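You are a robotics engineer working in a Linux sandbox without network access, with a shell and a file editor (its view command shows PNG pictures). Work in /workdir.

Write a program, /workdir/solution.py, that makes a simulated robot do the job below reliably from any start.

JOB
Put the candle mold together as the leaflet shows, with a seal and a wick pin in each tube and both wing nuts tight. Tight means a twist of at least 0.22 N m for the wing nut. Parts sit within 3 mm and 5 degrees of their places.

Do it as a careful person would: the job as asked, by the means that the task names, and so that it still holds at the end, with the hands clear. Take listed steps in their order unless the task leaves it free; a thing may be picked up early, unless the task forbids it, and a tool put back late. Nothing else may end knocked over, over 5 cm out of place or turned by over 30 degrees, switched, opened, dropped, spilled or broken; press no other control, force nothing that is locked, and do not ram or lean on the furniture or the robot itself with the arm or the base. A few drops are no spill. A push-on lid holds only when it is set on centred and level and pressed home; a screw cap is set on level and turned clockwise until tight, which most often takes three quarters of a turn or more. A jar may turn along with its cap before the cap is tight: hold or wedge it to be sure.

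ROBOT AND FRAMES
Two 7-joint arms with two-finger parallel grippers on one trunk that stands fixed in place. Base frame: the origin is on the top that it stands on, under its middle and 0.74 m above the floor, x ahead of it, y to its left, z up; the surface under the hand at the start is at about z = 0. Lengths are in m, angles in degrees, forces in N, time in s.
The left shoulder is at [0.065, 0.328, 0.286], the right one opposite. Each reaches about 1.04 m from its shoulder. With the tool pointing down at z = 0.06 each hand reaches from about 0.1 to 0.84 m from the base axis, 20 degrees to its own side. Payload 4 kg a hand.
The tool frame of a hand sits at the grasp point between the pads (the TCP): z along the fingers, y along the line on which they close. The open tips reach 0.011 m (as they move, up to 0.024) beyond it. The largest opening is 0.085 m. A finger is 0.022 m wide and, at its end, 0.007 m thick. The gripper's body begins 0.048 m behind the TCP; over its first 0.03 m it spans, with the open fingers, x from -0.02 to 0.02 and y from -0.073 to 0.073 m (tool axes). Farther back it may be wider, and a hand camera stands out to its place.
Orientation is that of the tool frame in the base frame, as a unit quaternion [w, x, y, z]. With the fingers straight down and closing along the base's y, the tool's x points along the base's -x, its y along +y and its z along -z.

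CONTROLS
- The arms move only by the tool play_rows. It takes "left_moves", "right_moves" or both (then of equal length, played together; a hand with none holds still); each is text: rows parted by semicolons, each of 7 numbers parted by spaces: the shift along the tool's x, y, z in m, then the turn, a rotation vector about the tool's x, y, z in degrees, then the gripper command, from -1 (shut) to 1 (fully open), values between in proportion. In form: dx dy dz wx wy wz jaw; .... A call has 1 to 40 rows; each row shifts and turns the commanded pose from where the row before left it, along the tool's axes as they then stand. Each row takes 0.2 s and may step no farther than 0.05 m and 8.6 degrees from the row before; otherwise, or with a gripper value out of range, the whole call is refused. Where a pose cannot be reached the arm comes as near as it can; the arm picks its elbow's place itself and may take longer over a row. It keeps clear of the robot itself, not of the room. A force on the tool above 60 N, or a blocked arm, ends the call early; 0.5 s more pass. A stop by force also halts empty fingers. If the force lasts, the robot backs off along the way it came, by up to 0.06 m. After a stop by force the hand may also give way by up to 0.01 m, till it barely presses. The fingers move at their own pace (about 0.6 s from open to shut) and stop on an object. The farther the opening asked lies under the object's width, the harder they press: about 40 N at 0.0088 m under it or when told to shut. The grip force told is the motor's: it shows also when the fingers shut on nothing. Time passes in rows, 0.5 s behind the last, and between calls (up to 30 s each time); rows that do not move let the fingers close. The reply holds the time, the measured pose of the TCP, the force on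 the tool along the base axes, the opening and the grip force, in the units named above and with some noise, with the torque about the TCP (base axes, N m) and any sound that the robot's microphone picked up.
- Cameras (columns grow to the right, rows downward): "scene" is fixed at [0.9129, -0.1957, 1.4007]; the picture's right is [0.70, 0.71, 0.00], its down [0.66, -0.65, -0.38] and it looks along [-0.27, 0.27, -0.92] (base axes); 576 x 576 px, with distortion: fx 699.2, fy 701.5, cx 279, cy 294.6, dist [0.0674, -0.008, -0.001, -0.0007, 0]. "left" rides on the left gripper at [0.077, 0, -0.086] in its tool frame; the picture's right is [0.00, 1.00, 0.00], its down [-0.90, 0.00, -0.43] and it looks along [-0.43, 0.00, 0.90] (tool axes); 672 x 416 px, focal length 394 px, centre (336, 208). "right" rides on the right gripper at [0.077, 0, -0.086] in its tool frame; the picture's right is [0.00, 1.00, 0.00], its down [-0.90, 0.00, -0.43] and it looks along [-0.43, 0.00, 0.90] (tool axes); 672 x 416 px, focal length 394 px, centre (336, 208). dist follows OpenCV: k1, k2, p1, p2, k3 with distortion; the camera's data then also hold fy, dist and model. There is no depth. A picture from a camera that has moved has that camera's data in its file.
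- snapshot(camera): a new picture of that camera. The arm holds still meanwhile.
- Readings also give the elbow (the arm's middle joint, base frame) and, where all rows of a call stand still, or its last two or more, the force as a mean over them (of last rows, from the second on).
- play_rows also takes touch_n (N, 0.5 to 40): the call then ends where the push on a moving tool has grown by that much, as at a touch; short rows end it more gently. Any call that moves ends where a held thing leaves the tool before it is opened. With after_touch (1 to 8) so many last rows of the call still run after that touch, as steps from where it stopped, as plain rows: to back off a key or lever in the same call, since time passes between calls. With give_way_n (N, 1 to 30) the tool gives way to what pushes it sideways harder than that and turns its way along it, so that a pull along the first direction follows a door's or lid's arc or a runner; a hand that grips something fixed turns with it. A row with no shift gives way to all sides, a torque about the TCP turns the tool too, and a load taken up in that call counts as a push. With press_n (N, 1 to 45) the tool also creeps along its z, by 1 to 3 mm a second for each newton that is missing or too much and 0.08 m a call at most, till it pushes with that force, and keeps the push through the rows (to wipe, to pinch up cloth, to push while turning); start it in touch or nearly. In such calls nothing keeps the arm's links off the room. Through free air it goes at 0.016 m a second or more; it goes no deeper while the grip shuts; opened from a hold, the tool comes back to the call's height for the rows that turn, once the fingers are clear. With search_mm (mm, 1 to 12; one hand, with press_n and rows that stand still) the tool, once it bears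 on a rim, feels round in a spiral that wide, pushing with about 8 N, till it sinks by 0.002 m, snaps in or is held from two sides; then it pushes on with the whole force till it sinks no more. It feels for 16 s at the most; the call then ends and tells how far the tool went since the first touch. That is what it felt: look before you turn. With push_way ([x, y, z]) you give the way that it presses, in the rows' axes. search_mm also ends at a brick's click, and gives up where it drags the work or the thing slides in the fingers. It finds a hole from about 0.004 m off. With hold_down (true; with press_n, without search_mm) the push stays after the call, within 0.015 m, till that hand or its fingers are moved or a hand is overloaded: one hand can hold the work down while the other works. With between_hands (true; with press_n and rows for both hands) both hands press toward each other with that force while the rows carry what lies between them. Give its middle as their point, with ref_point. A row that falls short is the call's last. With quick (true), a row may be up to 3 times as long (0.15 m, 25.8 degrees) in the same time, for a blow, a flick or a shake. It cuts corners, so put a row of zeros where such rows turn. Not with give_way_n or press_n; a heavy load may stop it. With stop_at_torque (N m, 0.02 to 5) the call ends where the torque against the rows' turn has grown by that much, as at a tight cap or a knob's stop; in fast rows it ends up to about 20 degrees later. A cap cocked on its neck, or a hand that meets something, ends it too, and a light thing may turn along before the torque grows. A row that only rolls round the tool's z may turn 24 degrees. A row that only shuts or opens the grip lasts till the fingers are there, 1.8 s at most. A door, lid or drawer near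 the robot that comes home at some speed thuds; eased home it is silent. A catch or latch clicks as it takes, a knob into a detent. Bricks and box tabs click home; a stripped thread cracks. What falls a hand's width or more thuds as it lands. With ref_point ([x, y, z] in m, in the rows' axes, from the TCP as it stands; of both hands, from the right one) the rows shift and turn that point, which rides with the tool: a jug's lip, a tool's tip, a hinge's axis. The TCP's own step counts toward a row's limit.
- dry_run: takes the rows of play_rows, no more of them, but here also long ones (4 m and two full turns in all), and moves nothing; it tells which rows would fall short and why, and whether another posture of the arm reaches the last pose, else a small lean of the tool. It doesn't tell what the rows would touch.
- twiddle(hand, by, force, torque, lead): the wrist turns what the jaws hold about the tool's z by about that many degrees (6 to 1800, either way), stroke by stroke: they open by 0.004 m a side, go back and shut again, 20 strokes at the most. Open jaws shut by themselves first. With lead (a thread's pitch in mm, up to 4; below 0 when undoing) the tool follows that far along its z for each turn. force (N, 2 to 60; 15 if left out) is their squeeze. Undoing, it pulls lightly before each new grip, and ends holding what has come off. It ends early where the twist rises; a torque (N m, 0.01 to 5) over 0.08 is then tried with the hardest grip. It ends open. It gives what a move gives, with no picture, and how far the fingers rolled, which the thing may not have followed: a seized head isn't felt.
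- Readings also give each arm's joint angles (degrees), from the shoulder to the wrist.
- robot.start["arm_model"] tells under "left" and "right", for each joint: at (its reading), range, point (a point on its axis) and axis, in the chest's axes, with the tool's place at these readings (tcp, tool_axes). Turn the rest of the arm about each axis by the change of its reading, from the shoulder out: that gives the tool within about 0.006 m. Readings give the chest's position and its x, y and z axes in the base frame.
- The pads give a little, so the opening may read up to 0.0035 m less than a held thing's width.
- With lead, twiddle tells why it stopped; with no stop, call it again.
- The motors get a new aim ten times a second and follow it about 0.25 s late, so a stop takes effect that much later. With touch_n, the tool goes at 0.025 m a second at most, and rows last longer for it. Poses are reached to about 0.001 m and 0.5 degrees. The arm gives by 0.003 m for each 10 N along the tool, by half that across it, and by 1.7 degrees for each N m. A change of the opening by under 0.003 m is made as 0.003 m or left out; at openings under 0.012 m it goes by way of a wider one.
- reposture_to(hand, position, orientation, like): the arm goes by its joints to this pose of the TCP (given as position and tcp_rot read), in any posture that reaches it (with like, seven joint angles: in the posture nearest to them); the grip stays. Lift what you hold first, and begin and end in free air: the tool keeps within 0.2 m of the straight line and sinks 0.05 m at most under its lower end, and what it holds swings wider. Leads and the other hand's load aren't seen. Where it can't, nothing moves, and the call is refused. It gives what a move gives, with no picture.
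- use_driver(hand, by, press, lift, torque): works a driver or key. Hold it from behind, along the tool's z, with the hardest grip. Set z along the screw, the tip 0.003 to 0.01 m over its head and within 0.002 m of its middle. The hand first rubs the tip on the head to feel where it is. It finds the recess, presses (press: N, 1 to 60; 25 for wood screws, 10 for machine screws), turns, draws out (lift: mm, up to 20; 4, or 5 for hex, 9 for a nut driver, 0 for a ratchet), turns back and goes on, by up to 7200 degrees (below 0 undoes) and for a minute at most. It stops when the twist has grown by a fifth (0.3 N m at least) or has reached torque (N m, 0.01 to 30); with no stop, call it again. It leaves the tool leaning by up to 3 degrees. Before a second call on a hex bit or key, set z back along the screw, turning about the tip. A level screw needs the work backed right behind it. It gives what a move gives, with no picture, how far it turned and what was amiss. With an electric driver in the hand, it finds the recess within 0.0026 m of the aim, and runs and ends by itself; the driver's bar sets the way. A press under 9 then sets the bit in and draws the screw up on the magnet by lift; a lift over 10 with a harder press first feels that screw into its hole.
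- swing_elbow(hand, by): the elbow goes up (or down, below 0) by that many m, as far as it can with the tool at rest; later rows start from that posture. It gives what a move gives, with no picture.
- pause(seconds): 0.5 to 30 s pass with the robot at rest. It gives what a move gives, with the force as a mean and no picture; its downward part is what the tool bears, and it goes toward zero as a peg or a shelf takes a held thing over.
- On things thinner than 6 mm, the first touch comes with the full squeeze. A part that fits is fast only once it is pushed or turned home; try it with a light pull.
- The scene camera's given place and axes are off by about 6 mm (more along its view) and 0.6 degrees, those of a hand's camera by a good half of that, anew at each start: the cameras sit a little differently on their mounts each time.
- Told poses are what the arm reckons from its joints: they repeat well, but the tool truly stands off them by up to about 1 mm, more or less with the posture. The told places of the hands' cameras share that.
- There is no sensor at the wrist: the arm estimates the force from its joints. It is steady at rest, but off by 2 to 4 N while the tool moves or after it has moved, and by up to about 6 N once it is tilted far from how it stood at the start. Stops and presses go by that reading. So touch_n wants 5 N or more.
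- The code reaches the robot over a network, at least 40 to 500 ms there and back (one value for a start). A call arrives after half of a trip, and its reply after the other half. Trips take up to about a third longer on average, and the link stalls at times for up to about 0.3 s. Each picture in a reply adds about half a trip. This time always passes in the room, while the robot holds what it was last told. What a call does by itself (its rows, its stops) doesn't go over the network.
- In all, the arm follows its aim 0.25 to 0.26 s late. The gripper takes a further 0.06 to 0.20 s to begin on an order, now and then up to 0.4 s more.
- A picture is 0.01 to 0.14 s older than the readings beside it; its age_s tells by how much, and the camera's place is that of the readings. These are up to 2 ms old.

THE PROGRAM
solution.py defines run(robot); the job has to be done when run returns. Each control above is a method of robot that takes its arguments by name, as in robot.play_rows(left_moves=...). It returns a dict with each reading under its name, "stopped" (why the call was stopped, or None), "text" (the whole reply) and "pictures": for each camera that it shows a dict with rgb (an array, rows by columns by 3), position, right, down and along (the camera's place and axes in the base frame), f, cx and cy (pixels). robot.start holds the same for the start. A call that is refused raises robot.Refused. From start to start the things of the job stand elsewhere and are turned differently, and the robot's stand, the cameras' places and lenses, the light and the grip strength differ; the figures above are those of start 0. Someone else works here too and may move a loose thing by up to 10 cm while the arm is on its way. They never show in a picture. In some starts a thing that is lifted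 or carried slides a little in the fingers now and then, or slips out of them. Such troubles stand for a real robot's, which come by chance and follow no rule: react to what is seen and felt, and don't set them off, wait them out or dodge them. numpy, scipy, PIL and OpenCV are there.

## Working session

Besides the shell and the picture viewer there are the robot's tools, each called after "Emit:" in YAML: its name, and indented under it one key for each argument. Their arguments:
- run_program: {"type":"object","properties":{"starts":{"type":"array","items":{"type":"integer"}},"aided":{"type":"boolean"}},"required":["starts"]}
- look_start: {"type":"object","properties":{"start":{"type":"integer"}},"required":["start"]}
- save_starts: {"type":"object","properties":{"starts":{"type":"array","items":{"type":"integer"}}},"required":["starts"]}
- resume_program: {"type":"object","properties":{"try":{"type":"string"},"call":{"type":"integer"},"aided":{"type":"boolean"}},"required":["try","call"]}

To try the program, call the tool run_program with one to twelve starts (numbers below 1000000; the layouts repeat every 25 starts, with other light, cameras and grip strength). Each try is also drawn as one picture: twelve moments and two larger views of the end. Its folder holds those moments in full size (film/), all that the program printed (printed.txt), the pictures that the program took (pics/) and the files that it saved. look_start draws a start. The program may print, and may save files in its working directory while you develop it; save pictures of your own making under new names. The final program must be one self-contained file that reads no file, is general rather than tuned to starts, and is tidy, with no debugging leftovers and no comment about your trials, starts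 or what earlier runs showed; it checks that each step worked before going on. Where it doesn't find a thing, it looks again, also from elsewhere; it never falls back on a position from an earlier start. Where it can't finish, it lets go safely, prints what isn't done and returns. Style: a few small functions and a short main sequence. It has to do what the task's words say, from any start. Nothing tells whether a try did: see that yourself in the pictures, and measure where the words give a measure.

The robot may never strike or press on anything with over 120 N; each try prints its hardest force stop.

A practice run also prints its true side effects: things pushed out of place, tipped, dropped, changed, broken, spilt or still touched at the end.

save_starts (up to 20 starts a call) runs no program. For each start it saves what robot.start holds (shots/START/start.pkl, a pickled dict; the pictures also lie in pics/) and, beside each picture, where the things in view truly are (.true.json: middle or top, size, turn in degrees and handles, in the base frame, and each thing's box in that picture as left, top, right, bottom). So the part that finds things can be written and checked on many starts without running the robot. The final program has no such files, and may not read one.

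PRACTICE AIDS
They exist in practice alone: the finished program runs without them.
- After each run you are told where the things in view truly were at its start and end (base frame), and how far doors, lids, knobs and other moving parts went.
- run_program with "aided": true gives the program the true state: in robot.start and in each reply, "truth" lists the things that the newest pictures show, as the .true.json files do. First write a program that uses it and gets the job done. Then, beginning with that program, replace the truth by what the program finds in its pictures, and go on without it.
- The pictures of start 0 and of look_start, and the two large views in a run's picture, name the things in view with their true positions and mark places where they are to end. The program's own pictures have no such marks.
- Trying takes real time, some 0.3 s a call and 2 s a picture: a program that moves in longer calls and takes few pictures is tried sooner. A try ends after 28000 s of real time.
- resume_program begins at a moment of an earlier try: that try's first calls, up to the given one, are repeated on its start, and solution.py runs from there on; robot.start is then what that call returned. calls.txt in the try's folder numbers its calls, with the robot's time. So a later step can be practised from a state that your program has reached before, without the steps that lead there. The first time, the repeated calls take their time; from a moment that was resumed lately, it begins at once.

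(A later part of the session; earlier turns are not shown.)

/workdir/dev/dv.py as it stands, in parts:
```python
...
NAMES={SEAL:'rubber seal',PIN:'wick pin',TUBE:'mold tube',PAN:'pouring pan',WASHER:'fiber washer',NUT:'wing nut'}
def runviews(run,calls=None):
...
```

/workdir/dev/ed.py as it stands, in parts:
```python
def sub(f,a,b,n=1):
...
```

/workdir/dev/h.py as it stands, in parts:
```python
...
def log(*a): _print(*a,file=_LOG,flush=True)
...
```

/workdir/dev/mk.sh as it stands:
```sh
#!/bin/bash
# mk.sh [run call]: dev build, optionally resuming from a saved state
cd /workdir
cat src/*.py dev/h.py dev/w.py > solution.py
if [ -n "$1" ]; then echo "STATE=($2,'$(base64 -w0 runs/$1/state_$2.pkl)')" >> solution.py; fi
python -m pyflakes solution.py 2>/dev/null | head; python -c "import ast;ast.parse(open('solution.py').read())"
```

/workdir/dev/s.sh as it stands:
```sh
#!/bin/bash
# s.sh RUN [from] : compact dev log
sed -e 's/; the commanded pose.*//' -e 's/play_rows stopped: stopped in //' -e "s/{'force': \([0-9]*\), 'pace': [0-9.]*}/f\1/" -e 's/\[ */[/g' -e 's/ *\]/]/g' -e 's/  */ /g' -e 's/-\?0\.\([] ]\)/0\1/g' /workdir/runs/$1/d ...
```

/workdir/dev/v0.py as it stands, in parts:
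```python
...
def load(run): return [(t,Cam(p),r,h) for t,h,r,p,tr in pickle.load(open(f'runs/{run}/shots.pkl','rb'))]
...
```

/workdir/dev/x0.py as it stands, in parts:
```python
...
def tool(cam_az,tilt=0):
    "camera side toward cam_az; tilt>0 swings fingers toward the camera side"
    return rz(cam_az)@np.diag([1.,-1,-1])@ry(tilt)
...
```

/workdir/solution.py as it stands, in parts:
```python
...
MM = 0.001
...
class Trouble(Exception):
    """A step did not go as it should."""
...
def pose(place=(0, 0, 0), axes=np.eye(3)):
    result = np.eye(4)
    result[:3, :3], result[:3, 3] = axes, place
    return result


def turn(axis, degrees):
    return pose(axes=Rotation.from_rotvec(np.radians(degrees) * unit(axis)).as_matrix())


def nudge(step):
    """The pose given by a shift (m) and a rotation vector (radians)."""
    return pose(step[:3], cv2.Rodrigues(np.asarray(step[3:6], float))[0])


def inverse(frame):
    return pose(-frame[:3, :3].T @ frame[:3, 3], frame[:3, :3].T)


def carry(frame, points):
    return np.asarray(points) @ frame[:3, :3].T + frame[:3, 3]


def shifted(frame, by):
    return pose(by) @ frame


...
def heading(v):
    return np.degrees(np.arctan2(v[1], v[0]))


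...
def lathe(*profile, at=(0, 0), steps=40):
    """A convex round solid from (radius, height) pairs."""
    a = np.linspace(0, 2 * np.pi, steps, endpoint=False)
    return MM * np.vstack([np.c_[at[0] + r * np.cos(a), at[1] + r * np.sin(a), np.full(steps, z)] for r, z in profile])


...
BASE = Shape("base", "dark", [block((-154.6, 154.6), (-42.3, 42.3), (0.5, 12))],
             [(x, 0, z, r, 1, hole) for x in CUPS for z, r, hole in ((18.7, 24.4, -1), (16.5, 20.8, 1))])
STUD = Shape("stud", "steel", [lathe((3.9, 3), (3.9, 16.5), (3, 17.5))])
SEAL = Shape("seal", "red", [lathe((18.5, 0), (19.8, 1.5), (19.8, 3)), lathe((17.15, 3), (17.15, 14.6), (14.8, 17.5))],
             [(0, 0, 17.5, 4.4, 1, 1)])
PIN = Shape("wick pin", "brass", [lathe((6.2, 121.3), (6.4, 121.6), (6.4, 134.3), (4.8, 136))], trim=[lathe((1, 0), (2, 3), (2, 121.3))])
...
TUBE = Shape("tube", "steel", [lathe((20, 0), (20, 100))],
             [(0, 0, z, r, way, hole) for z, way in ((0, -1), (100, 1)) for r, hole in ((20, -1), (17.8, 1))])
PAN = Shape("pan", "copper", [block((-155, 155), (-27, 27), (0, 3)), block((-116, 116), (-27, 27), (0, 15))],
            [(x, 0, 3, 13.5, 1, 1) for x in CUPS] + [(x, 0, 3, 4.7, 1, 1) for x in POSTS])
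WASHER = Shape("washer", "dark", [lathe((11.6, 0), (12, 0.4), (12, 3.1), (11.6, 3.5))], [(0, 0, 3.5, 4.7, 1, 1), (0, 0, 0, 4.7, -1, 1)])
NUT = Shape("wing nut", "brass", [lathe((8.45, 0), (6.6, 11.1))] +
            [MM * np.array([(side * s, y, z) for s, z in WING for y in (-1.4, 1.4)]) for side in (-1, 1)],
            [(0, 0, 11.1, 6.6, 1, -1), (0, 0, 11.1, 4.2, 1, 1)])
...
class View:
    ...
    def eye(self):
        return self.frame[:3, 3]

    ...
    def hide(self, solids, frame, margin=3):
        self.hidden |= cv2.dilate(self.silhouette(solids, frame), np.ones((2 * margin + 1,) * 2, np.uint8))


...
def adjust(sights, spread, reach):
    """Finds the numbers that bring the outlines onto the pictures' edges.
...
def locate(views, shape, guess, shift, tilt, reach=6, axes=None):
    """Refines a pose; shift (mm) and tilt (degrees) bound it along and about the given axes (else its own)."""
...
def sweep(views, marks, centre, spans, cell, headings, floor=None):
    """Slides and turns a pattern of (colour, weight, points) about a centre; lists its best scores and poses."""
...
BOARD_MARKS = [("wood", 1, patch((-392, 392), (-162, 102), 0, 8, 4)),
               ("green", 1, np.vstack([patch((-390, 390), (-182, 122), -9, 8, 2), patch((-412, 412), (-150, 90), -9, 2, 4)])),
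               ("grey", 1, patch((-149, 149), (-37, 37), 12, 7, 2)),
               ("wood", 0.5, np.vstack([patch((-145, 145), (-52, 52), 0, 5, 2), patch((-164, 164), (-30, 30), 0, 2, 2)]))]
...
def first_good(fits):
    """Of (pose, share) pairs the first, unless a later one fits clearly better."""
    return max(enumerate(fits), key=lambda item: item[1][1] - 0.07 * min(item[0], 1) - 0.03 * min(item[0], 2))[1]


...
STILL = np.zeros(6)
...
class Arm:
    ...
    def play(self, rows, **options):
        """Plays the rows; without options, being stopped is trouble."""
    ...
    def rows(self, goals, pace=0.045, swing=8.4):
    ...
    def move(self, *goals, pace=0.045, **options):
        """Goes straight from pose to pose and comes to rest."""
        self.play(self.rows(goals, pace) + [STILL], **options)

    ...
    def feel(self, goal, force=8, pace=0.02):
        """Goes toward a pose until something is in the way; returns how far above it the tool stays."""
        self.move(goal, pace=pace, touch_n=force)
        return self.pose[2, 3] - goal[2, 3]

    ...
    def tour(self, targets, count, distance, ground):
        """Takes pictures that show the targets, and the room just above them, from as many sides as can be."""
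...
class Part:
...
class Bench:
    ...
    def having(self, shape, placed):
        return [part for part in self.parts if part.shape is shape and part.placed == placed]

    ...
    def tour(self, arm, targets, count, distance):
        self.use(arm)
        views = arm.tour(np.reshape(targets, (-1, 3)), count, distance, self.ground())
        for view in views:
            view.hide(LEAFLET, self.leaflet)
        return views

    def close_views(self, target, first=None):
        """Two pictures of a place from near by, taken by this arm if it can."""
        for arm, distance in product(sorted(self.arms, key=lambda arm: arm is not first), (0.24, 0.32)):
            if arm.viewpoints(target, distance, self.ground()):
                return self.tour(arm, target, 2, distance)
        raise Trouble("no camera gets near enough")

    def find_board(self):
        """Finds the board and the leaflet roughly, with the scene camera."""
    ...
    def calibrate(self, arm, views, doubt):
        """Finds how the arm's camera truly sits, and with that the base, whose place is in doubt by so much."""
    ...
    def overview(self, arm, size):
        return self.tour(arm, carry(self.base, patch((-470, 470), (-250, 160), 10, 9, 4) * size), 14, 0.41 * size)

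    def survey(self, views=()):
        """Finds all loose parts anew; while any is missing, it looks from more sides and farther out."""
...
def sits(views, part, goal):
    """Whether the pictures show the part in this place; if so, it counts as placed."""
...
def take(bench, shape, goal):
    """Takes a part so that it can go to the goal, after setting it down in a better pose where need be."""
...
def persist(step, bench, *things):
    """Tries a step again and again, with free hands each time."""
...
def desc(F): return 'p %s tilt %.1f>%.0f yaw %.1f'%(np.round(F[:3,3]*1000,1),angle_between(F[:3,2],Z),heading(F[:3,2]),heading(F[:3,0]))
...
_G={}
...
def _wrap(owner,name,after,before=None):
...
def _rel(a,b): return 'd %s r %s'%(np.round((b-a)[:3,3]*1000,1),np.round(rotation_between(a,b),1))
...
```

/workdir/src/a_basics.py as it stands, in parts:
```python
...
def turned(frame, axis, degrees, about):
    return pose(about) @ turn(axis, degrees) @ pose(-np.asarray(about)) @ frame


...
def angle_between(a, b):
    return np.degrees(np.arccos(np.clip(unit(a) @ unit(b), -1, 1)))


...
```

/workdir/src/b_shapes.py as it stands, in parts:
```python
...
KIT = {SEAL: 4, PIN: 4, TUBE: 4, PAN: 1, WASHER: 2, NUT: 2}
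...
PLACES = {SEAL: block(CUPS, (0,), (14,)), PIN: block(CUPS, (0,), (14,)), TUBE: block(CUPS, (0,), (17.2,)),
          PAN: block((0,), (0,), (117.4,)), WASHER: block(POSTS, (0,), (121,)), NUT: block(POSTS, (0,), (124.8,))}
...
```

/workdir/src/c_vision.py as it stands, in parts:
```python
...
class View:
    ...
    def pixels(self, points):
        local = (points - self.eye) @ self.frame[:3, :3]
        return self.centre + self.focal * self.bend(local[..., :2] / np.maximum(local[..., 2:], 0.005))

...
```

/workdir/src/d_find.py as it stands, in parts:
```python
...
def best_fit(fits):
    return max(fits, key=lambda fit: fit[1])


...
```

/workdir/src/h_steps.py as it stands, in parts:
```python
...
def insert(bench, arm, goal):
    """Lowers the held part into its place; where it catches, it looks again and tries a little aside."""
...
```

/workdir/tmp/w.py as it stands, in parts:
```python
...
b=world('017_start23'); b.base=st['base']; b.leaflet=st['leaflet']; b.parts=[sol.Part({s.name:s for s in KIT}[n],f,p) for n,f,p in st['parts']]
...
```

View /workdir/tmp/o.png

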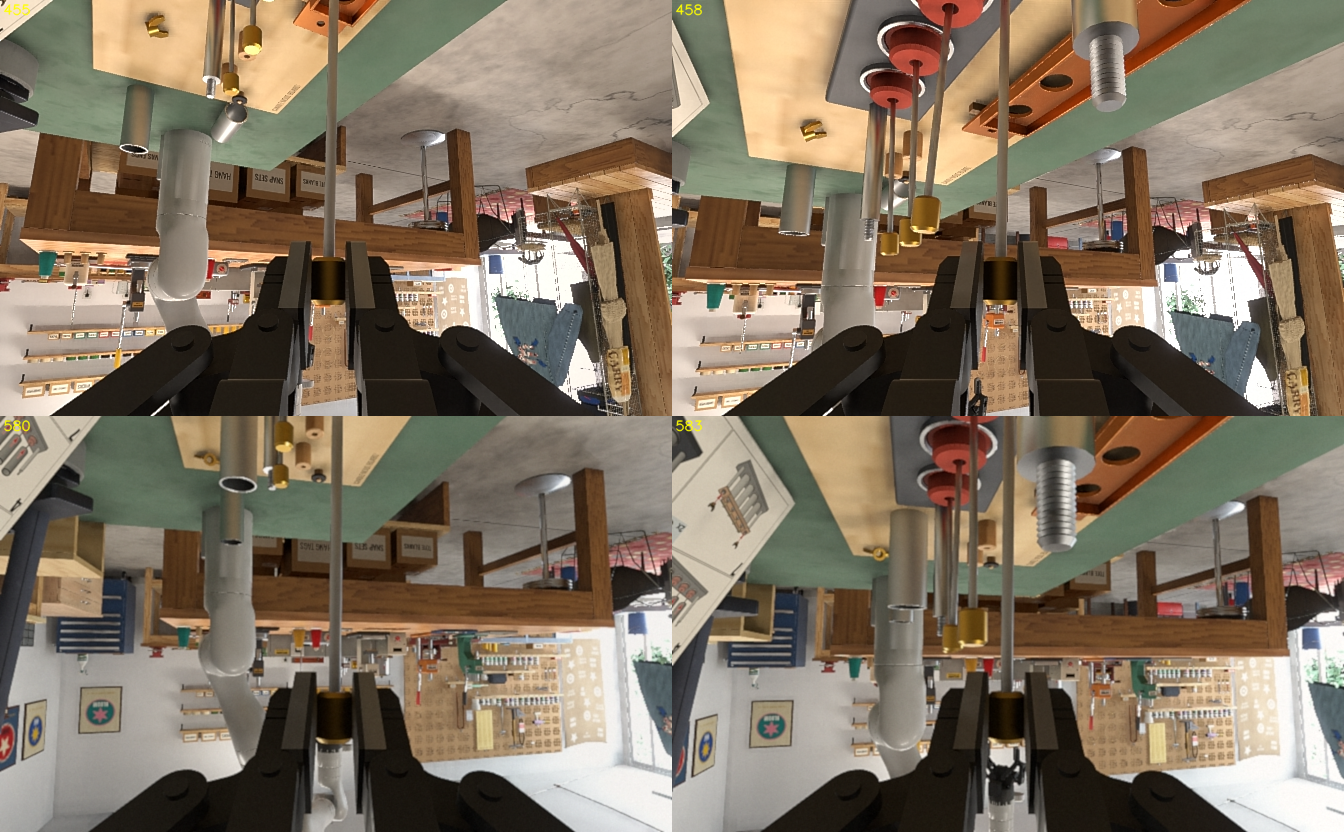

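```bash
cd /workdir && python - <<'EOF'
import re,glob
import numpy as np
for f in sorted(glob.glob('runs/0[12]*/dev.txt')):
    cur='';first=False
    for l in open(f):
        if '=====' in l: cur=l.split()[-1]
        if 'grasp width' in l: first=True
        if ' feel ' in l: first=False
        m=re.search(r'check_load (\[.*?\]) w (\S+) grip d \[(.*?)\] r \[(.*?)\] (.*)',l)
        if m and first:
            d=np.array(m.group(3).split(),float); r=np.array(m.group(4).split(),float)
            if np.linalg.norm(d)>2.2 or np.linalg.norm(r)>2: print(f[5:16],l.split()[0],cur,m.group(1),d,r,re.sub(' +',' ',m.group(5)))
EOF
bash dev/s.sh 026_start33 | awk '/===== 23 /,/===== 24 /' | grep "choose\|offset\|feel\|TROUB\|check_l" | cut -c1-130 | head -42
```

```text
022_start0/ #567 nut [0.27, 0.48] [1.4 0.3 0.9] [-0.   2.7  0. ] err [-239.4 -58.7 173.4] tilt 2.5/98
022_start0/ #569 nut [0.28, 0.44] [-1.1 -0.1  2.5] [-0.  -2.5  0. ] err [-238.8 -62.6 154. ] tilt 2.6/98
024_start2/ #255 pin [0.68, 0.81] [-7.2 -0.1 -0.5] [0. 3. 0.] err [-3.4 0.4 -1.1] tilt 2.7/0
024_start23 #261 pin [0.55, 0.76] [-9.4 -0.1 -1.4] [-0.   3.9 -0. ] err [-4.7 1.8 -0.7] tilt 3.8/0
024_start23 #263 pin [0.51, 0.59] [8.6 0.1 0.6] [-0.  -3.7 -0. ] err [-0.8 0.4 0.5] tilt 3.9/4
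024_start23 #517 tube [0.89, 0.89] [-2.9 -0.6  0.3] [ 0.  1. -0.] err [-0. 0.3 -0.2] tilt 0.9/1
024_start23 #582 tube [0.65, 0.87] [-2.  -0.1 -1. ] [-0.4  1.  -0. ] err [-0.3 0.1 0.2] tilt 1.1/1
024_start23 #647 tube [0.88, 0.88] [-2.5 -0.3  0.1] [-0.2  1.   0. ] err [-0.5 0.3 -0.1] tilt 1.1/1
024_start4/ #147 seal [0.94, 0.9] [-0.3 -0.5  2.5] [0.1 0.1 0. ] err [-1.1 0.9 -1.6] tilt 0.4/0
024_start4/ #268 pin [0.88, 0.96] [-3.  -1.   1.5] [0.  1.3 0. ] err [-1.9 2.3 -1.8] tilt 1.4/0
024_start4/ #290 pin [0.65, 0.74] [-6.  -0.3  0.4] [0.  2.7 0. ] err [-3.4 2.5 -2.8] tilt 2.8/0
024_start4/ #292 pin [0.47, 0.61] [ 6.8 -0.   0.2] [-0.  -2.8 -0. ] err [-1. 1.3 -0.7] tilt 2.8/3
024_start4/ #495 washer [0.73, 0.73] [-0.8 -0.5  2.2] [-0.  -0.1  0. ] err [-1.2 -0.6 -2.6] tilt 0.5/1
024_start5/ #292 tube [0.21, 0.4] [ 0.4 -0.1  3.5] [ 0.  -2.1  0. ] err [-0.8 -2.6 -5.5] tilt 2.1/11
024_start7/ #98 seal [0.22, 0.84] [-0.1  0.3  5.7] [-0.1 -0.1  0. ] err [-0.7 0.2 -0.9] tilt 0.4/1
028_start1/ #580 pin [0.45, 0.64] [ 3.3  0.1 -3.3] [ 0. -0. -0.] err [ 2. 4.5 -1.1] tilt 0.3/1
028_start1/ #583 pin [0.53, 0.67] [-3.7 -0.2  5.9] [ 0.  0. -0.] err [-1.1 -1.8 -1.1] tilt 0.3/1
028_start1/ #963 pan [0.22, 0.85, 0.55] [ 0.3 -0.3  8.3] [0.  0.3 0.1] err [-0.9 -0.4 -0. ] tilt 0.4/0
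028_start21 #242 pin [0.97, 0.94] [1.1 0.2 2.2] [-0.  0. -0.] err [ 0.6 -0.7 1.6] tilt 0.3/1
028_start21 #455 pin [0.56, 0.82] [ 6.4 -0.1 -7.5] [ 0.  0. -0.] err [ 2.3 9. -0.4] tilt 0.2/1
028_start21 #595 tube [0.66, 0.7, 0.9] [-2.7 -0.4  1.2] [-0.3  2.3  0.1] err [-0.4 -0.6 0.5] tilt 2.2/178
#507 1152s choose s-4/d3.2 washer direct l e2.1 (1.9/16 1.7/16) a7 lean 7>7 roll 2>44 at [0.753 0.217 0.021]
#519 1183s check_load [0.71, 0.72, 0.71] w 23.1 grip d [-1. 1. 0.6] r [0 -0.1 0] err [-0.8 -0.2 -0.2] tilt 0.3/1
#521 1185s check_load [0.71, 0.72, 0.73] w 23.1 grip d [-0.5 0 0.8] r [0 -0.1 0] err [-1.1 -0.1 -1.6] tilt 0.4/1
#521 1185s offset_of_mold [0.7 0.2 0] 0.94
#525 1192s feel f6 above 13.2 xy [-0.3 -0.2] F [-0.9 -0.6 0.6] touch
#528 1195s check_load [0.72, 0.73, 0.72] w 23.1 grip d [0 0.1 0] r [0 0 0] err [-0.6 -0.3 -1.5] tilt 0.4/1
#528 1195s offset_of_mold [0.7 0.3 0] 0.83
#532 1202s feel f6 above 12.5 xy [-0.2 -0.6] F [-0.4 -0.9 -0.3] touch
#535 1205s check_load [0.68, 0.68, 0.7] w 23.1 grip d [1.6 -0.1 -2.4] r [0 0.1 0] err [0 0.3 1.7] tilt 0.2/6
#535 1205s offset_of_mold [0.4 0.4 0] 0.94
#538 1210s feel f6 above 15.0 xy [0.1 -0.7] F [0.4 -0.4 -0.8] touch
#542 1214s check_load [0.7, 0.69, 0.7] w 23.1 grip d [0.8 0.1 -1.] r [0 0.1 0] err [1.2 -0.1 2.4] tilt 0.2/7
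#542 1214s offset_of_mold [0.3 0 0] 0.84
#545 1219s feel f6 above 18.4 xy [0.1 -0.1] F [-0.6 -1.4 1.1] touch
#549 1223s check_load [0.67, 0.67, 0.67] w 23.1 grip d [0.2 0 -0.3] r [0 0 0] err [1.2 0.7 2.2] tilt 0.2/7
#549 1223s offset_of_mold [0.7 0.1 0] 0.94
#553 1229s feel f6 above 15.7 xy [0.3 1.1] F [-1. -1.4 0.1] touch
#557 1233s check_load [0.73, 0.73, 0.72] w 23.1 grip d [0 0 0] r [0 0 0] err [0.9 0.7 2.3] tilt 0.3/7
#557 1233s offset_of_mold [0.5 0.3 0] 0.95
#559 1237s feel f6 above 18.2 xy [0.2 -0.5] F [-1.7 -0.6 1.6] touch
#563 1241s check_load [0.69, 0.69, 0.68] w 23.1 grip d [0.1 0.1 -0.1] r [0 0 0] err [1.5 0.6 2.4] tilt 0.3/7
#563 1241s offset_of_mold [0.6 0.1 0] 0.83
#566 1246s feel f6 above 16.9 xy [-0.2 0.1] F [-1.6 -1.4 2.2] touch
#570 1250s check_load [0.69, 0.69, 0.68] w 23.1 grip d [-0.1 0 0.1] r [0 0 0] err [1.2 0.3 3.1] tilt 0.4/7
#570 1250s offset_of_mold [0.5 0.4 0] 0.94
#574 1256s feel f6 above 19.1 xy [0.4 -0.3] F [-1.2 -1.8 -0.2] touch
#575 1257s insert TROUBLE the washer does not go into its place
#575 1257s install TROUBLE the washer does not go into its place
#580 1272s feel f6 above 3.7 xy [0.5 -0.6] F [1. -3.4 1.2] touch
#624 1349s choose s-4/d3.2 washer direct l e2.1 (1.8/16 1.7/16) a7 lean 7>7 roll 6>44 at [0.753 0.218 0.021]
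#633 1370s check_load [0.69, 0.68, 0.71] w 22.9 grip d [-0.9 0.1 0.9] r [0 -0.1 0] err [-0.7 -0.5 -0.6] tilt 0.5/1
#635 1373s check_load [0.74, 0.73, 0.77] w 22.9 grip d [-0.2 0 0.3] r [0 -0.1 0] err [-0.2 0 -0.7] tilt 0.2/1
#635 1373s offset_of_mold [0.8 0.2 0] 0.89
#639 1380s feel f6 above 13.5 xy [-0.2 -0.3] F [-0.6 -0.5 -0.9] touch
#643 1383s check_load [0.73, 0.73, 0.75] w 22.9 grip d [-0.1 0 0.1] r [0 -0.1 0] err [-0.4 -0.7 -1.] tilt 0.3/1
#643 1383s offset_of_mold [0.4 0.3 0] 0.94
#647 1390s feel f6 above 12.8 xy [0 -0.8] F [0.2 -0.5 -0.7] touch
#650 1393s check_load [0.74, 0.74, 0.74] w 22.9 grip d [0 0 0] r [0 -0.1 0] err [-0.4 -0.9 -1.2] tilt 0.2/1
#650 1393s offset_of_mold [0.6 0.3 0] 0.76
#654 1400s feel f6 above 13.9 xy [0.1 -0.6] F [-1.2 -1.1 0.6] touch
#658 1404s check_load [0.75, 0.74, 0.75] w 22.9 grip d [0 0 0] r [0 -0.1 0] err [-1.2 -0.9 -0.8] tilt 0.3/1
#658 1404s offset_of_mold [0.5 0.2 0] 0.95
```

```bash
cd /workdir && mkdir -p bak/src_4 && cp src/*.py bak/src_4/ && cat tmp/p2.py && cat tmp/p.py && cat dev/ed.py && ls runs/026_start49/*.pkl | tr '\n' ' ' | sed 's/runs\/026_start49\///g'; grep ===== runs/026_start49/dev.txt | tr '\n' ';'
```

```text
import sys; sys.path.insert(0,'tmp')
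from p import *
for shape,xy,tilt in ((SEAL,(.06,-.24),0),(TUBE,(.05,-.24),0),(SEAL,(.07,-.09),0),(NUT,(.13,-.23),98),(NUT,(.05,-.127),98),(TUBE,(.2,-.26),90),(TUBE,(.203,-.322),0),(SEAL,(.0,-.15),0)):
    b=world('017_start7'); b.parts=[p for p in b.parts if apart(p.middle,xy)>.09]
    part=sol.Part(shape,pose([*xy,0])@resting(shape,tilt)); b.parts.append(part)
    vp=[len(a.viewpoints(part.middle,d,b.ground())) for a in b.arms for d in (.24,.32)]
    try: p,direct=sol.choose(b,[part],b.base@pose(PLACES[shape][0])); t=str(direct)+' '+show(p)+' roll %.0f'%p.arm.polar(p.start.frame@p.grip)[5]
    except Trouble as e: t='NONE'
    print(shape.name,xy,vp,t)
import sys,time; sys.path.insert(0,'dev')
from dv import *
import types
from multiprocessing import Pool
def world(run):
    st,B,L,parts=pickle.load(open('tmp/world_%s.pkl'%run,'rb'))
    from PIL import Image
    b=sol.Bench(types.SimpleNamespace(start=st)); b.base=B; b.leaflet=L
    b.arms.sort(key=lambda arm: apart(arm.shoulder,b.base[:3,3]))
    b.parts=[sol.Part({s.name:s for s in KIT}[n],f) for n,f in parts]; return b
def show(p):
    T=p.start.frame@p.grip; U=p.end.frame@p.grip
    c=carry(inverse(p.grip)@p.hold.axis,Z*p.hold.height*MM)
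    return 's%.0f/d%.1f '%(c[0]/MM,(tip_reach(p.hold.width*MM)-c[2])/MM)+'%s e%.1f (%.1f/%.0f %.1f/%.0f) a%.0f lean %.0f>%.0f'%(p.arm.side[0],p.ease,p.start.ease,p.start.gap/MM-p.hold.width,p.end.ease,p.end.gap/MM-p.hold.width,angle_between(p.grip[:3,2],-Z),angle_between(T[:3,2],-Z),angle_between(U[:3,2],-Z))
def one(run):
    b=world(run); out=run; t=time.time()
    for shape,places in PLACES.items():
        out+='\n  %-8s'%shape.name
        for place in places:
            for k in range(4):
                try: p,direct=sol.choose(b,b.having(shape,False),b.base@pose(place))
                except Trouble as e: out+=' | NONE(%d)'%len(b.having(shape,False)); break
                out+=' | '+('' if direct else 'DOWN%d%s '%(angle_between(p.end.frame[:3,2],Z),'R'*p.hold.rough))+(show(p) if p.ease<5 else p.arm.side[0])
                p.part.frame=p.end.frame if direct else at_rest(shape,p.end.frame,b.floor(shape)); p.part.placed=direct
                if direct: break
    return out+'\n %.0fs'%(time.time()-t)
if __name__=='__main__':
  with Pool(2) as p:
    for t in p.map(one,sys.argv[1:] or SURVEYS): print(t)
def sub(f,a,b,n=1):
    f={'a':'src/a_basics.py','b':'src/b_shapes.py','c':'src/c_vision.py','d':'src/d_find.py','e':'src/e_arm.py','f':'src/f_bench.py','g':'src/g_plan.py','h':'src/h_steps.py','w':'dev/w.py'}.get(f,f)
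    s=open(f).read()
    if isinstance(a,tuple):
        i=s.index(a[0]); j=s.index(a[1],i) if a[1] else len(s); s=s[:i]+b+s[j:]
    else:
        assert s.count(a)>=1,(f,a); s=s.replace(a,b) if n==0 else s.replace(a,b,n)
    open(f,'w').write(s)
log.pkl state_1014.pkl state_1023.pkl state_1033.pkl state_1043.pkl state_1054.pkl state_108.pkl state_131.pkl state_150.pkl state_158.pkl state_166.pkl state_174.pkl state_182.pkl state_203.pkl state_224.pkl state_245.pkl state_266.pkl state_291.pkl state_316.pkl state_341.pkl state_369.pkl state_378.pkl state_388.pkl state_398.pkl state_408.pkl state_428.pkl state_450.pkl state_472.pkl state_58.pkl state_652.pkl state_82.pkl state_928.pkl state_949.pkl state_965.pkl state_991.pkl #58 111s ===== 1 install seal;#82 167s ===== 2 install seal;#108 216s ===== 3 install seal;#131 260s ===== 4 install seal;#150 300s ===== 5 press_home seal;#158 323s ===== 6 press_home seal;#166 346s ===== 7 press_home seal;#174 368s ===== 8 press_home seal;#182 391s ===== 9 install wick pin;#203 426s ===== 10 install wick pin;#224 462s ===== 11 install wick pin;#245 498s ===== 12 install wick pin;#266 533s ===== 13 install tube;#291 575s ===== 14 install tube;#316 620s ===== 15 install tube;#341 664s ===== 16 install tube;#369 720s ===== 17 straighten wick pin;#378 736s ===== 18 straighten wick pin;#388 755s ===== 19 straighten wick pin;#398 776s ===== 20 straighten wick pin;#408 796s ===== 21 install pan;#428 830s ===== 22 install washer;#450 874s ===== 23 install washer;#472 914s ===== 24 install wing nut;#652 1277s ===== 25 install wing nut;#928 1832s ===== 26 tighten wing nut;#949 1879s ===== 27 tighten wing nut;#965 1909s ===== 28 tighten wing nut;#991 1961s ===== 29 tighten wing nut;#1014 2004s ===== 30 straighten wick pin;#1023 2018s ===== 31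 straighten wick pin;#1033 2040s ===== 32 straighten wick pin;#1043 2063s ===== 33 straighten wick pin;#1054 2092s ===== end;
```

```bash
cd /workdir && PYTHONPATH=dev python - <<'EOF'
from ed import sub
# base stays in the near arm's frame; it is found anew after trouble
sub('f',('    def calibrate(self','    def overview'),'''    def calibrate(self, arm, views):
        """Finds how the arm's camera truly sits; returns the pose of the base as this arm then sees it."""
        def seen_in(view):
            return lambda n: view.frame @ inverse(view.frame @ nudge(n[:6])) @ self.base @ nudge([*n[6:9], 0, 0, n[9]])

        spread = [0.004] * 3 + [0.006] * 3 + [0.01, 0.01, 0.0005, 0.02]
        numbers, share = adjust([(view, BASE, seen_in(view)) for view in views], spread, 12)
        if share < 0.5:
            raise Trouble(f"the {arm.side} camera does not show the mold's base")
        arm.correction = arm.correction @ nudge(numbers[:6])
        for view in views:
            view.frame = view.told @ arm.correction
        return self.base @ nudge([*numbers[6:9], 0, 0, numbers[9]])

    def move_base(self, base):
        """Takes note of the base's pose; what is fitted to it goes along."""
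        for part in self.parts:
            if part.placed:
                part.frame = base @ inverse(self.base) @ part.frame
        self.base = base

    def hide_fitted(self, view):
        """Hides the tubes and the pan that stand on the base, so that what shows of it can be judged alone."""
        for part in self.having(TUBE, placed=True) + self.having(PAN, placed=True):
            view.hide(part.solids, np.eye(4), margin=1)
        return view

    def get_bearings(self):
        """Finds the base exactly, calibrates both hand cameras on it and finds the parts."""
        self.find_board()
        (near, far), rough = self.arms, self.base
        far_views, views = (self.tour(arm, carry(self.base, 0.012 * Z), 5, 0.32) for arm in (far, near))
        for _, base in sweep(views, BOARD_MARKS, self.base, (0.05, 0.05), 0.004, np.arange(-6, 7))[:1]:
            self.base = base
        self.base = self.calibrate(near, views)
        self.leaflet = self.base @ inverse(rough) @ self.leaflet
        views += self.overview(near, 1.0)
        self.base = self.calibrate(near, views)
        self.calibrate(far, far_views)
        self.survey(views)

    def look_again(self):
        """Finds the loose parts anew, and the base, which may have been shifted."""
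        views = self.overview(self.arms[0], 1.0)
        self.survey(views)
        base, share = locate([*map(self.hide_fitted, views)], BASE, self.base, (5, 5, 0), (0, 0, 2), 10)
        if share > 0.4:
            self.move_base(base)
        self.in_doubt = False

''')
sub('f',('    def survey(self','        for arm, size in'),'''    def survey(self, views):
        """Finds all loose parts; while any is missing, it looks from more sides and farther out."""
''')
sub('f','            views += self.overview(arm, size)','            views = views + self.overview(arm, size)')
sub('h',('    top = carry(goal, Z * shape.height)\n    if bench.in_doubt','    plan = take(bench, shape, goal)'),'''    if bench.in_doubt and is_there_already(bench, shape, place):
        return
    goal = bench.base @ pose(place)
''')
sub('h','''def install(bench, shape, goal):
    """Brings one part of this shape to a place in the mold; after trouble it first looks at everything anew."""''','''def is_there_already(bench, shape, place):
    """Looks at everything anew, and tells whether a part has got into this place in spite of the trouble."""
    part = Part(shape, bench.base @ pose(place))
    if sits(bench.close_views(carry(part.frame, Z * shape.height)), part, part.frame):
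        bench.parts.append(part)
    bench.look_again()
    return part.placed


def install(bench, shape, place):
    """Brings one part of this shape to a place in the mold."""''')
sub('h','persist(install, bench, shape, bench.base @ pose(place))','persist(install, bench, shape, place)')
sub('h',('    slips = [((1.5','    if share < 0.3'),'''    level, sideways = turn(Z, heading(arm.pose[:3, 1]) + 90), 0.1 if shape is PIN else 1.5
    slips = [((sideways, 0.7, 1.5), 0.3, 6), ((sideways, 0.7, 6), 0.3, 22)]
    slips += [((4, 0.7, 4), (0.3, 8, 0.3), 22)] * (shape is not PIN)
    frame, share = first_good([locate([view], shape, arm.pose @ arm.grip, *slip, level) for slip in slips])
''')
sub('h',('    if shape is PIN:\n        mark','def insert'),'''    if shape is PIN:
        mark, frame = SEAL, pose(goal[:3, 3])
    elif shape in (WASHER, NUT):
        mark, frame = STUD, pose([*goal[:2, 3], bench.base[2, 3] + 0.116])
    else:
        mark, frame, view = BASE, bench.base, bench.hide_fitted(view)
    starts = [frame] + [shifted(frame, aside) for aside in lathe((2, 0), steps=6)]
    found, share = first_good([locate([view], mark, start, (1.5, 1.5, 0), 0, 5) for start in starts])
    return (found - frame)[:3, 3] * (share > 0.45)


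def sink(arm, height):
    """Lowers the held part until it bears on something; returns how far above this height the tool stays."""
    return arm.feel(shifted(arm.pose, Z * (height - 2 * MM - arm.pose[2, 3])), force=6, pace=0.0015) - 2 * MM


''')
sub('h',('        if arm.feel(shifted(tool, -2 * MM * Z), force=6','        arm.move(shifted(tool, way.look'),'''        if sink(arm, tool[2, 3]) < way.home * MM:
            return
        arm.press([STILL] * 2, 8, search_mm=4)
        if sink(arm, tool[2, 3]) < way.home * MM:
            return
''')
sub('h','arm.play(arm.rows(circles) + [STILL] * 3, press_n=12, push_way=(-Z @ arm.pose[:3, :3]).tolist())','arm.press(arm.rows(circles) + [STILL] * 3, 12)')
sub('e','    def lower(self, goal):','''    def press(self, rows, force, **options):
        """Plays the rows while pushing straight down."""
        self.play(rows, press_n=force, push_way=(-Z @ self.pose[:3, :3]).tolist(), **options)

    def lower(self, goal):''')
sub('w','lambda r,m,b,a,v,d:\'%s n%d base %s corr %s\'%(a.side,len(v),desc(b.base)','lambda r,m,b,a,v:\'%s n%d base %s corr %s\'%(a.side,len(v),desc(r)')
sub('w',"    _wrap(g,'set_down'","""    _wrap(Arm,'press',lambda r,m,a,rows,f,**k:None if not k else 'SEARCH %s F %s | %s'%(_rel(m,a.pose),a.force,_G['robot'].last['text'][:0]),lambda a,*x,**k:a.pose.copy())
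    _wrap(Bench,'look_again',lambda r,m,b:'%.2f %s'%(_G['share'],_rel(m,b.base)),lambda b:b.base.copy())
    _wrap(g,'set_down'""")
EOF
cat > dev/x6.py <<'EOF'

_oom=offset_of_mold; _rng=np.random.default_rng(1); _seen=set()
def offset_of_mold(bench,view,shape,goal):
    r=_oom(bench,view,shape,goal); key=(shape.name,round(goal[0,3],2))
    if key in _seen: return r
    _seen.add(key); return r+carry(turn(Z,_rng.uniform(0,360)),X*MM*(4.5 if shape is PIN else 3 if shape is TUBE else 2.3))
def straighten(bench,pin): pass
UNTIL=23
EOF
bash dev/mk.sh 026_start49 224 && cat dev/x6.py >> solution.py
```

```text
(no output)
```

Emit:
resume_program:
  try: "026_start49"
  call: 224
  aided: true

```text
start 49: the program ran to its end; ended at 2661 s after 1064 calls; force stops 0; side effects: mold tube1 is still touched; picture: runs/029_start49/film.png
truly, at the start (base frame, m): mold tube middle [0.237, -0.055, 0.059], turned -118.0 degrees; rubber seal middle [0.309, -0.22, 0.018], turned 35.0 degrees; wick pin middle [0.277, -0.098, 0.077], turned 41.0 degrees; mold tube middle [0.049, -0.238, 0.05], turned -56.0 degrees; rubber seal middle [0.068, -0.092, 0.018], turned -140.0 degrees; wick pin middle [0.217, -0.153, 0.077], turned 41.0 degrees; mold tube middle [0.68, 0.185, 0.059], turned -103.0 degrees; rubber seal middle [0.77, 0.079, 0.009], turned 120.0 degrees; wick pin middle [0.601, 0.185, 0.077], turned 41.0 degrees; mold tube middle [0.616, -0.026, 0.05], turned -71.0 degrees; rubber seal middle [0.68, 0.39, 0.014], turned -59.0 degrees; wick pin middle [0.659, 0.237, 0.077], turned 41.0 degrees; pouring pan middle [0.478, -0.003, 0.025], turned 41.0 degrees; fiber washer middle [0.19, -0.221, 0.021], turned 41.0 degrees; fiber washer middle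 [0.733, 0.252, 0.021], turned 41.0 degrees; wing nut middle [0.134, -0.228, 0.008], turned 48.0 degrees
truly, at the end (base frame, m): mold tube middle [0.38, 0.064, 0.076], turned -44.0 degrees; wick pin middle [0.336, 0.022, 0.091], turned 56.0 degrees; mold tube middle [0.425, 0.102, 0.182], turned -154.0 degrees; wick pin middle [0.401, 0.036, 0.027], turned -5.0 degrees; mold tube middle [0.337, 0.026, 0.076], turned 169.0 degrees; rubber seal middle [0.468, 0.141, 0.032], turned 146.0 degrees; wick pin middle [0.384, 0.062, 0.091], turned 26.0 degrees; mold tube middle [0.426, 0.102, 0.077], turned -130.0 degrees; rubber seal middle [0.425, 0.103, 0.032], turned -65.0 degrees; wick pin middle [0.472, 0.139, 0.091], turned 26.0 degrees; pouring pan middle [0.478, -0.003, 0.025], turned 41.0 degrees; fiber washer middle [0.19, -0.221, 0.021], turned 41.0 degrees; fiber washer middle [0.733, 0.252, 0.021], turned 41.0 degrees; wing nut middle [0.133, -0.229, 0.008], turned 47.0 degrees; wing nut middle [0.596, 0.348, 0.015], turned 128.0 degrees; candle mold base middle [0.402, 0.084, 0.076], turned 41.0 degrees
Trying again: the tube is not to be seen in its place.
Trying again: something is in the left hand's way.
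Trying again: something is in the left hand's way.
Trying again: something is in the left hand's way.
Trying again: something is in the left hand's way.
Trying again: something is in the left hand's way.
Trying again: something is in the left hand's way.
CRASH                                                                              ~~~~^^^^^^^^^^^^^^^^^^^^
  File "solution.py", line 1622, in persist
    back_off(bench)
    ~~~~~~~~^^^^^^^
  File "solution.py", line 1762, in limited
    if _G['troubles']>LIMIT: raise RuntimeError('too many troubles')
                             ^^^^^^^^^^^^^^^^^^^^^^^^^^^^^^^^^^^^^^^
RuntimeError: too many troubles
```

```bash
cd /workdir; bash dev/s.sh 029_start49 | grep -v "inspect\|grasp w" | cut -c1-140 | head -75; python - <<'EOF'
import pickle
f=open('runs/029_start49/log.pkl','rb')
while True:
    try: n,name,a,r=pickle.load(f)
    except: break
    if 'search_mm' in a: print(n,[l for l in r['text'].split('\n') if not l.startswith(('left','right','chest','time'))][:2])
EOF
```

```text
#224 462s ===== 11 install wick pin
#224 462s choose s0/d7.3 wick pin direct l e7.6 (3.8/16 3.8/16) a0 lean 1>0 roll -7>-2 at [0.217 -0.152 0.077]
#228 468s choose s0/d7.3 wick pin direct l e7.5 (3.7/16 3.8/16) a0 lean 1>0 roll -7>-2 at [0.217 -0.153 0.077]
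#236 481s check_load [0.94, 0.94] w 12.8 grip d [0.1 0.3 0] r [0 0 0] err [-0.7 -0.2 -0.4] tilt 0.3/0
#238 488s check_load [0.88, 0.88] w 12.8 grip d [0.1 0.1 -0.1] r [0 0 0] err [-0.4 0.4 -0.1] tilt 0.4/0
#238 488s offset_of_mold [-4.7 -1. 0] 0.79
#240 491s feel f6 above 18.7 xy [0.6 -0.4] F [0.5 1.4 1.5] touch
#241 509s press SEARCH d [1.1 -0.7 -5.] r [0.1 0.6 1.2] F [2.2 -0.5 6.9] | 
#242 510s feel f6 above 12.2 xy [0.1 0.3] F [2. 0.3 -0.3] touch
#246 514s check_load [0.04, 0.85] w 12.8 grip d [0 0.1 -5.8] r [0 0 0] err [1. -0.7 -1.3] tilt 0.4/3
#246 514s offset_of_mold [-0.5 -0.5 0] 0.86
#250 520s feel f6 above 17.9 xy [0.2 0.6] F [2.2 0.8 1.3] touch
#251 537s press SEARCH d [-1.3 -2.9 -4.] r [0.7 0.4 -0.1] F [2.6 -0.3 7.1] | 
#252 538s feel f6 above 13.0 xy [-1.3 0.7] F [1.8 -0.4 -0.5] touch
#255 541s check_load [0.08, 0.97] w 12.8 grip d [0 -0.1 -4.5] r [0 0 0] err [1.9 -2.5 -0.8] tilt 0.2/4
#255 541s offset_of_mold [-0.3 -0.3 0] 0.85
#259 547s feel f6 above 17.6 xy [0.3 -0.3] F [0.3 1.2 1.6] touch
#260 564s press SEARCH d [0.7 4.7 -3.9] r [-0.2 0.1 0.3] F [-0.2 -0.9 6.2] | 
#261 566s feel f6 above 13.7 xy [1.1 -0.3] F [0.2 -0.8 0.1] touch
#264 568s check_load [0.04, 0.92] w 12.3 grip d [0 0 -3.3] r [0 0 0] err [4.6 -1.9 -1.5] tilt 0.2/6
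#264 568s offset_of_mold [-0.2 -0.5 0] 0.84
#268 574s feel f6 above 16.9 xy [0.5 -0.2] F [0.9 -0.7 0.8] touch
 #269 row 2 (left hand): it sank and bears again, or is held from two sides
#269 588s press SEARCH d [-3.9 -3. -17.2] r [0.1 0 -0.5] F [0.4 1.3 0.1] | 
#270 590s feel f6 above -0.3 xy [0.1 0] F [0 0.9 -0.3] 
#273 592s fit_in_place wick pin n1 0.54 d [0 0 0] err [8.7 -2.9 -2.2] tilt 3.4/10
#273 592s ===== 12 install wick pin
#285 610s check_load [0.98, 0.98] w 12.8 grip d [0.1 -0.7 0.6] r [0 0 0] err [0.4 0.3 -0.3] tilt 0.2/1
#287 617s check_load [0.83, 0.83] w 12.8 grip d [0.1 -0.1 -0.1] r [0 0 0] err [0 0 -0.4] tilt 0.2/1
#287 617s offset_of_mold [3.9 -1.6 0] 0.70
#291 624s feel f6 above 1.5 xy [0.3 0.1] F [0 2.3 4.5] 
#294 627s fit_in_place wick pin n1 0.69 d [0 0 0] err [0.2 0 -0.3] tilt 3.5/4
#294 627s ===== 13 install tube
#294 627s choose s0/d12.5 tube direct l e6.5 (3.8/16 2.8/16) a0 lean 0>0 roll 6>-46 at [0.679 0.185 0.059]
#298 633s choose s0/d12.5 tube direct l e6.6 (3.8/16 2.8/16) a0 lean 0>0 roll 4>-46 at [0.68 0.185 0.059]
#307 650s check_load [0.72, 0.72, 0.72] w 39.6 grip d [-0.6 0.2 0.5] r [0 0 0] err [-0.1 1.1 -0.2] tilt 0.1/0
#312 659s check_load [0.76, 0.75, 0.54] w 39.6 grip d [0 0 0] r [-0.1 0 0] err [0 0.2 -0.9] tilt 0.1/0
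#312 659s offset_of_mold [0.8 2.5 0] 0.77
#314 665s feel f6 above 1.5 xy [-0.2 -0.4] F [-0.9 -0.8 2.9] 
#317 668s fit_in_place tube n1 0.76 d [-0.2 -0.8 -0.9] err [-0.3 0.4 -0.8] tilt 0.6/0
#317 668s ===== 14 install tube
#317 668s choose s0/d12.5 tube direct l e5.6 (3.7/16 1.8/16) a0 lean 0>0 roll -14>36 at [0.236 -0.055 0.059]
#330 693s check_load [0.78, 0.79, 0.78] w 39.2 grip d [0.5 0 -1.] r [0.4 0 0] err [-0.6 -0.3 0.1] tilt 0.4/0
#335 702s check_load [0.78, 0.78, 0.62] w 39.2 grip d [-0.1 0 0.2] r [0 0 0] err [-1.1 0.1 -0.2] tilt 0.4/0
#335 702s offset_of_mold [1.5 -1. 0] 0.76
#339 710s feel f6 above 1.6 xy [0.1 0] F [1.7 1.2 3.1] 
#342 712s fit_in_place tube n1 0.80 d [0.4 -0.2 -0.9] err [-0.4 0.3 -0.9] tilt 0.6/0
#342 712s ===== 15 install tube
#342 712s choose s0/d12.5 tube direct l e5.7 (3.7/16 2.6/16) a7 lean 7>7 roll 0>-62 at [0.615 -0.026 0.05]
#355 736s check_load [0.77, 0.75, 0.77] w 39.6 grip d [0.9 -0.1 -0.5] r [-0.1 -0.1 0] err [-0.4 0 -0.5] tilt 0.3/0
#360 745s check_load [0.77, 0.72, 0.64] w 39.6 grip d [0 0 0] r [0 0 0] err [-0.5 0.4 -0.7] tilt 0.1/0
#360 745s offset_of_mold [-2.1 2.9 0] 0.87
#363 750s feel f6 above 15.1 xy [-0.3 -0.2] F [1.4 2.1 2.2] touch
 #364 row 2 (left hand): it sank and bears again, or is held from two sides
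#364 754s press SEARCH d [2.5 0.9 -9.6] r [0.7 0.3 0] F [2.1 0.4 1.9] | 
#365 755s feel f6 above 5.4 xy [0.6 0] F [2.3 1.1 0.9] touch
#368 758s fit_in_place tube n1 0.17 d [0 -1.1 0.4] err [-5.1 -6.1 -2.5] tilt 0.4/9
#372 766s fit_in_place tube n2 0.19 d [0.1 -1. -0.1] err [-5.1 -5.8 -3.] tilt 0.7/10
#372 766s install TROUBLE the tube is not to be seen in its place
#378 772s back_off 
#382 777s fit_in_place tube n2 0.22 d [0.9 0.5 0.6] err [-4.7 -4.8 -2.3] tilt 0.3/10
#411 820s recognise 14 views: seal 0 wick pin 0 tube 1 pan 1 washer 2 wing nut 2
#412 834s travel SHORT d [-3.8 -1.2 0.8] r [-0.1 -0.1 -0.3] [-65.6, 20.3, 33.1, 63.0, -11.2, 99.8, 9.8]
#438 870s travel SHORT d [19.8 0 -0.2] r [3. 0.4 -1.9] [48.7, 12.7, -54.3, 98.7, 9.1, 76.7, 67.8]
#442 877s recognise 28 views: seal 0 wick pin 0 tube 1 pan 1 washer 2 wing nut 2
#472 940s recognise 42 views: seal 0 wick pin 0 tube 2 pan 1 washer 2 wing nut 2
#472 940s look_again 0.67 d [-1.1 0.2 0] r [0 0 0.1]
#472 940s choose s-0/d12.5 tube direct l e4.2 (2.8/16 2.4/16) a15 lean 15>15 roll -148>73 at [0.049 -0.238 0.05]
#490 1002s check_load [0.9, 0.9, 0.9] w 40.0 grip d [0.1 -0.2 -0.4] r [0 0 0] err [0.1 -0.6 0.1] tilt 0.3/0
#494 1008s feel {} above 66.7 xy [-0.2 0.2] F [1. 1.5 0.5] touch
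#495 1010s feel {} above 66.6 xy [0.5 -0.4] F [1.3 1.1 0.8] touch
#495 1010s insert TROUBLE something is in the left hand's way
#495 1010s install TROUBLE something is in the left hand's way
#503 1033s feel f6 above 0.6 xy [-0.3 -0.1] F [2.6 1.3 3.] 
#505 1036s set_down 
241 ['the left tool went since the first touch: [0.0001, -0.0003, -0.0044]']
251 ['the left tool went since the first touch: [-0.0024, -0.0021, -0.0033]']
260 ['the left tool went since the first touch: [0.0007, 0.0045, -0.0032]']
269 ['the left tool went since the first touch: [-0.0046, -0.0025, -0.0167]', 'stopped in row 2 (left hand): it sank and bears again, or is held from two sides; the commanded pose is now the measured one']
364 ['the left tool went since the first touch: [0.0014, 0.0011, -0.0081]', 'stopped in row 2 (left hand): it sank and bears again, or is held from two sides; the commanded pose is now the measured one']
```

```bash
cd /workdir && PYTHONPATH=dev python - <<'EOF'
from ed import sub
sub('h',('def sink(arm','def insert'),'')
sub('h',('        if sink(arm, tool[2, 3]) < way','        arm.move(shifted(tool, way.look'),'''        if arm.feel(shifted(tool, -2 * MM * Z), force=6, pace=0.0015) < (way.home + 2) * MM:
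            return
''')
sub('h','arm.press(arm.rows(circles) + [STILL] * 3, 12)','arm.play(arm.rows(circles) + [STILL] * 3, press_n=12, push_way=(-Z @ arm.pose[:3, :3]).tolist())')
sub('e',('    def press(self','    def lower(self'),'')
sub('w',("    _wrap(Arm,'press'","    _wrap(Bench,'look_again'"),'')
EOF
cat > tmp/c1.py <<'EOF'
import sys; sys.path.insert(0,'dev')
from dv import *
import re
def askew(views,shape,goal):
    starts=[goal]+[turned(shifted(goal,2*MM*Z),axis,8,goal[:3,3]) for axis in lathe((1,0),steps=9)[1:]]
    return best_fit(locate(views,shape,s,2,4,8) for s in starts)
for run in sys.argv[1:]:
    L=[l for l in open(f'runs/{run}/dev.txt') if 'fit_in_place' in l and ' n2 ' in l and 'pin' not in l and 'nut' not in l]
    L=[l for l in L if float(l.split(' n2 ')[1].split()[0])<.45][:6]
    ns=[int(l.split()[0][1:]) for l in L]
    st,V=runviews(run,{k for n in ns for k in range(n-4,n+1)})
    for l,n in zip(L,ns):
        shape={s.name:s for s in KIT}[l.split()[3]]; views=[V[k] for k in sorted(V) if n-4<=k<=n][-2:]
        v=views[-1]; goal=min((st['base']@pose(p) for p in PLACES[shape]),key=lambda g:np.linalg.norm(v.pixels(carry(g,Z*shape.height))-v.centre))
        F,s=askew(views,shape,goal); c=carry(F,shape.middle)
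        u=min((u for u in v.things if u['name']==NAMES[shape]),key=lambda u:np.linalg.norm(c-u['centre']),default=None)
        print(run,n,shape.name,'%.2f tilt %.1f'%(s,angle_between(F[:3,2],Z)),u and (np.round((c-u['centre'])*1000),u['tilt']))
EOF
python tmp/c1.py 029_start49 028_start1 028_start10 028_start21 024_start5
```

```text
029_start49 372 tube 0.83 tilt 10.5 (array([-1., -1., -1.]), 10)
029_start49 382 tube 0.86 tilt 8.9 (array([ 0., -1., -3.]), 10)
029_start49 516 tube 0.79 tilt 10.3 (array([-1.,  0., -2.]), 11)
029_start49 644 tube 0.83 tilt 10.0 (array([-1.,  0., -2.]), 11)
029_start49 773 tube 0.42 tilt 9.2 (array([-1.,  1., -2.]), 11)
029_start49 906 tube 0.78 tilt 10.4 (array([-1.,  1., -2.]), 10)
028_start1 76 seal 0.12 tilt 8.9 (array([153., 142.,  14.]), 0)
028_start1 149 seal 0.13 tilt 6.4 (array([34., 49., -3.]), 0)
028_start1 765 tube 0.24 tilt 2.8 (array([34., 46., -4.]), 0)
028_start1 854 tube 0.78 tilt 2.2 (array([ 0., -1., -1.]), 0)
028_start1 1031 washer 0.13 tilt 8.9 (array([ 19., 235., 121.]), 180)
028_start1 1150 washer 0.12 tilt 0.5 (array([ 20., 234., 119.]), 180)
028_start10 82 seal 0.11 tilt 8.7 (array([231., 168.,  15.]), 0)
028_start10 177 seal 0.12 tilt 8.9 (array([33., 45.,  1.]), 0)
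028_start10 249 seal 0.12 tilt 9.7 (array([33., 45.,  1.]), 0)
028_start10 678 washer 0.14 tilt 0.3 (array([-202., -121.,  105.]), 43)
028_start21 146 seal 0.15 tilt 9.3 (array([41., 37.,  3.]), 0)
028_start21 700 washer 0.15 tilt 9.0 (array([ 81., 216., 124.]), 180)
024_start5 315 tube 0.28 tilt 9.9 (array([ 90., 226.,  18.]), 0)
```

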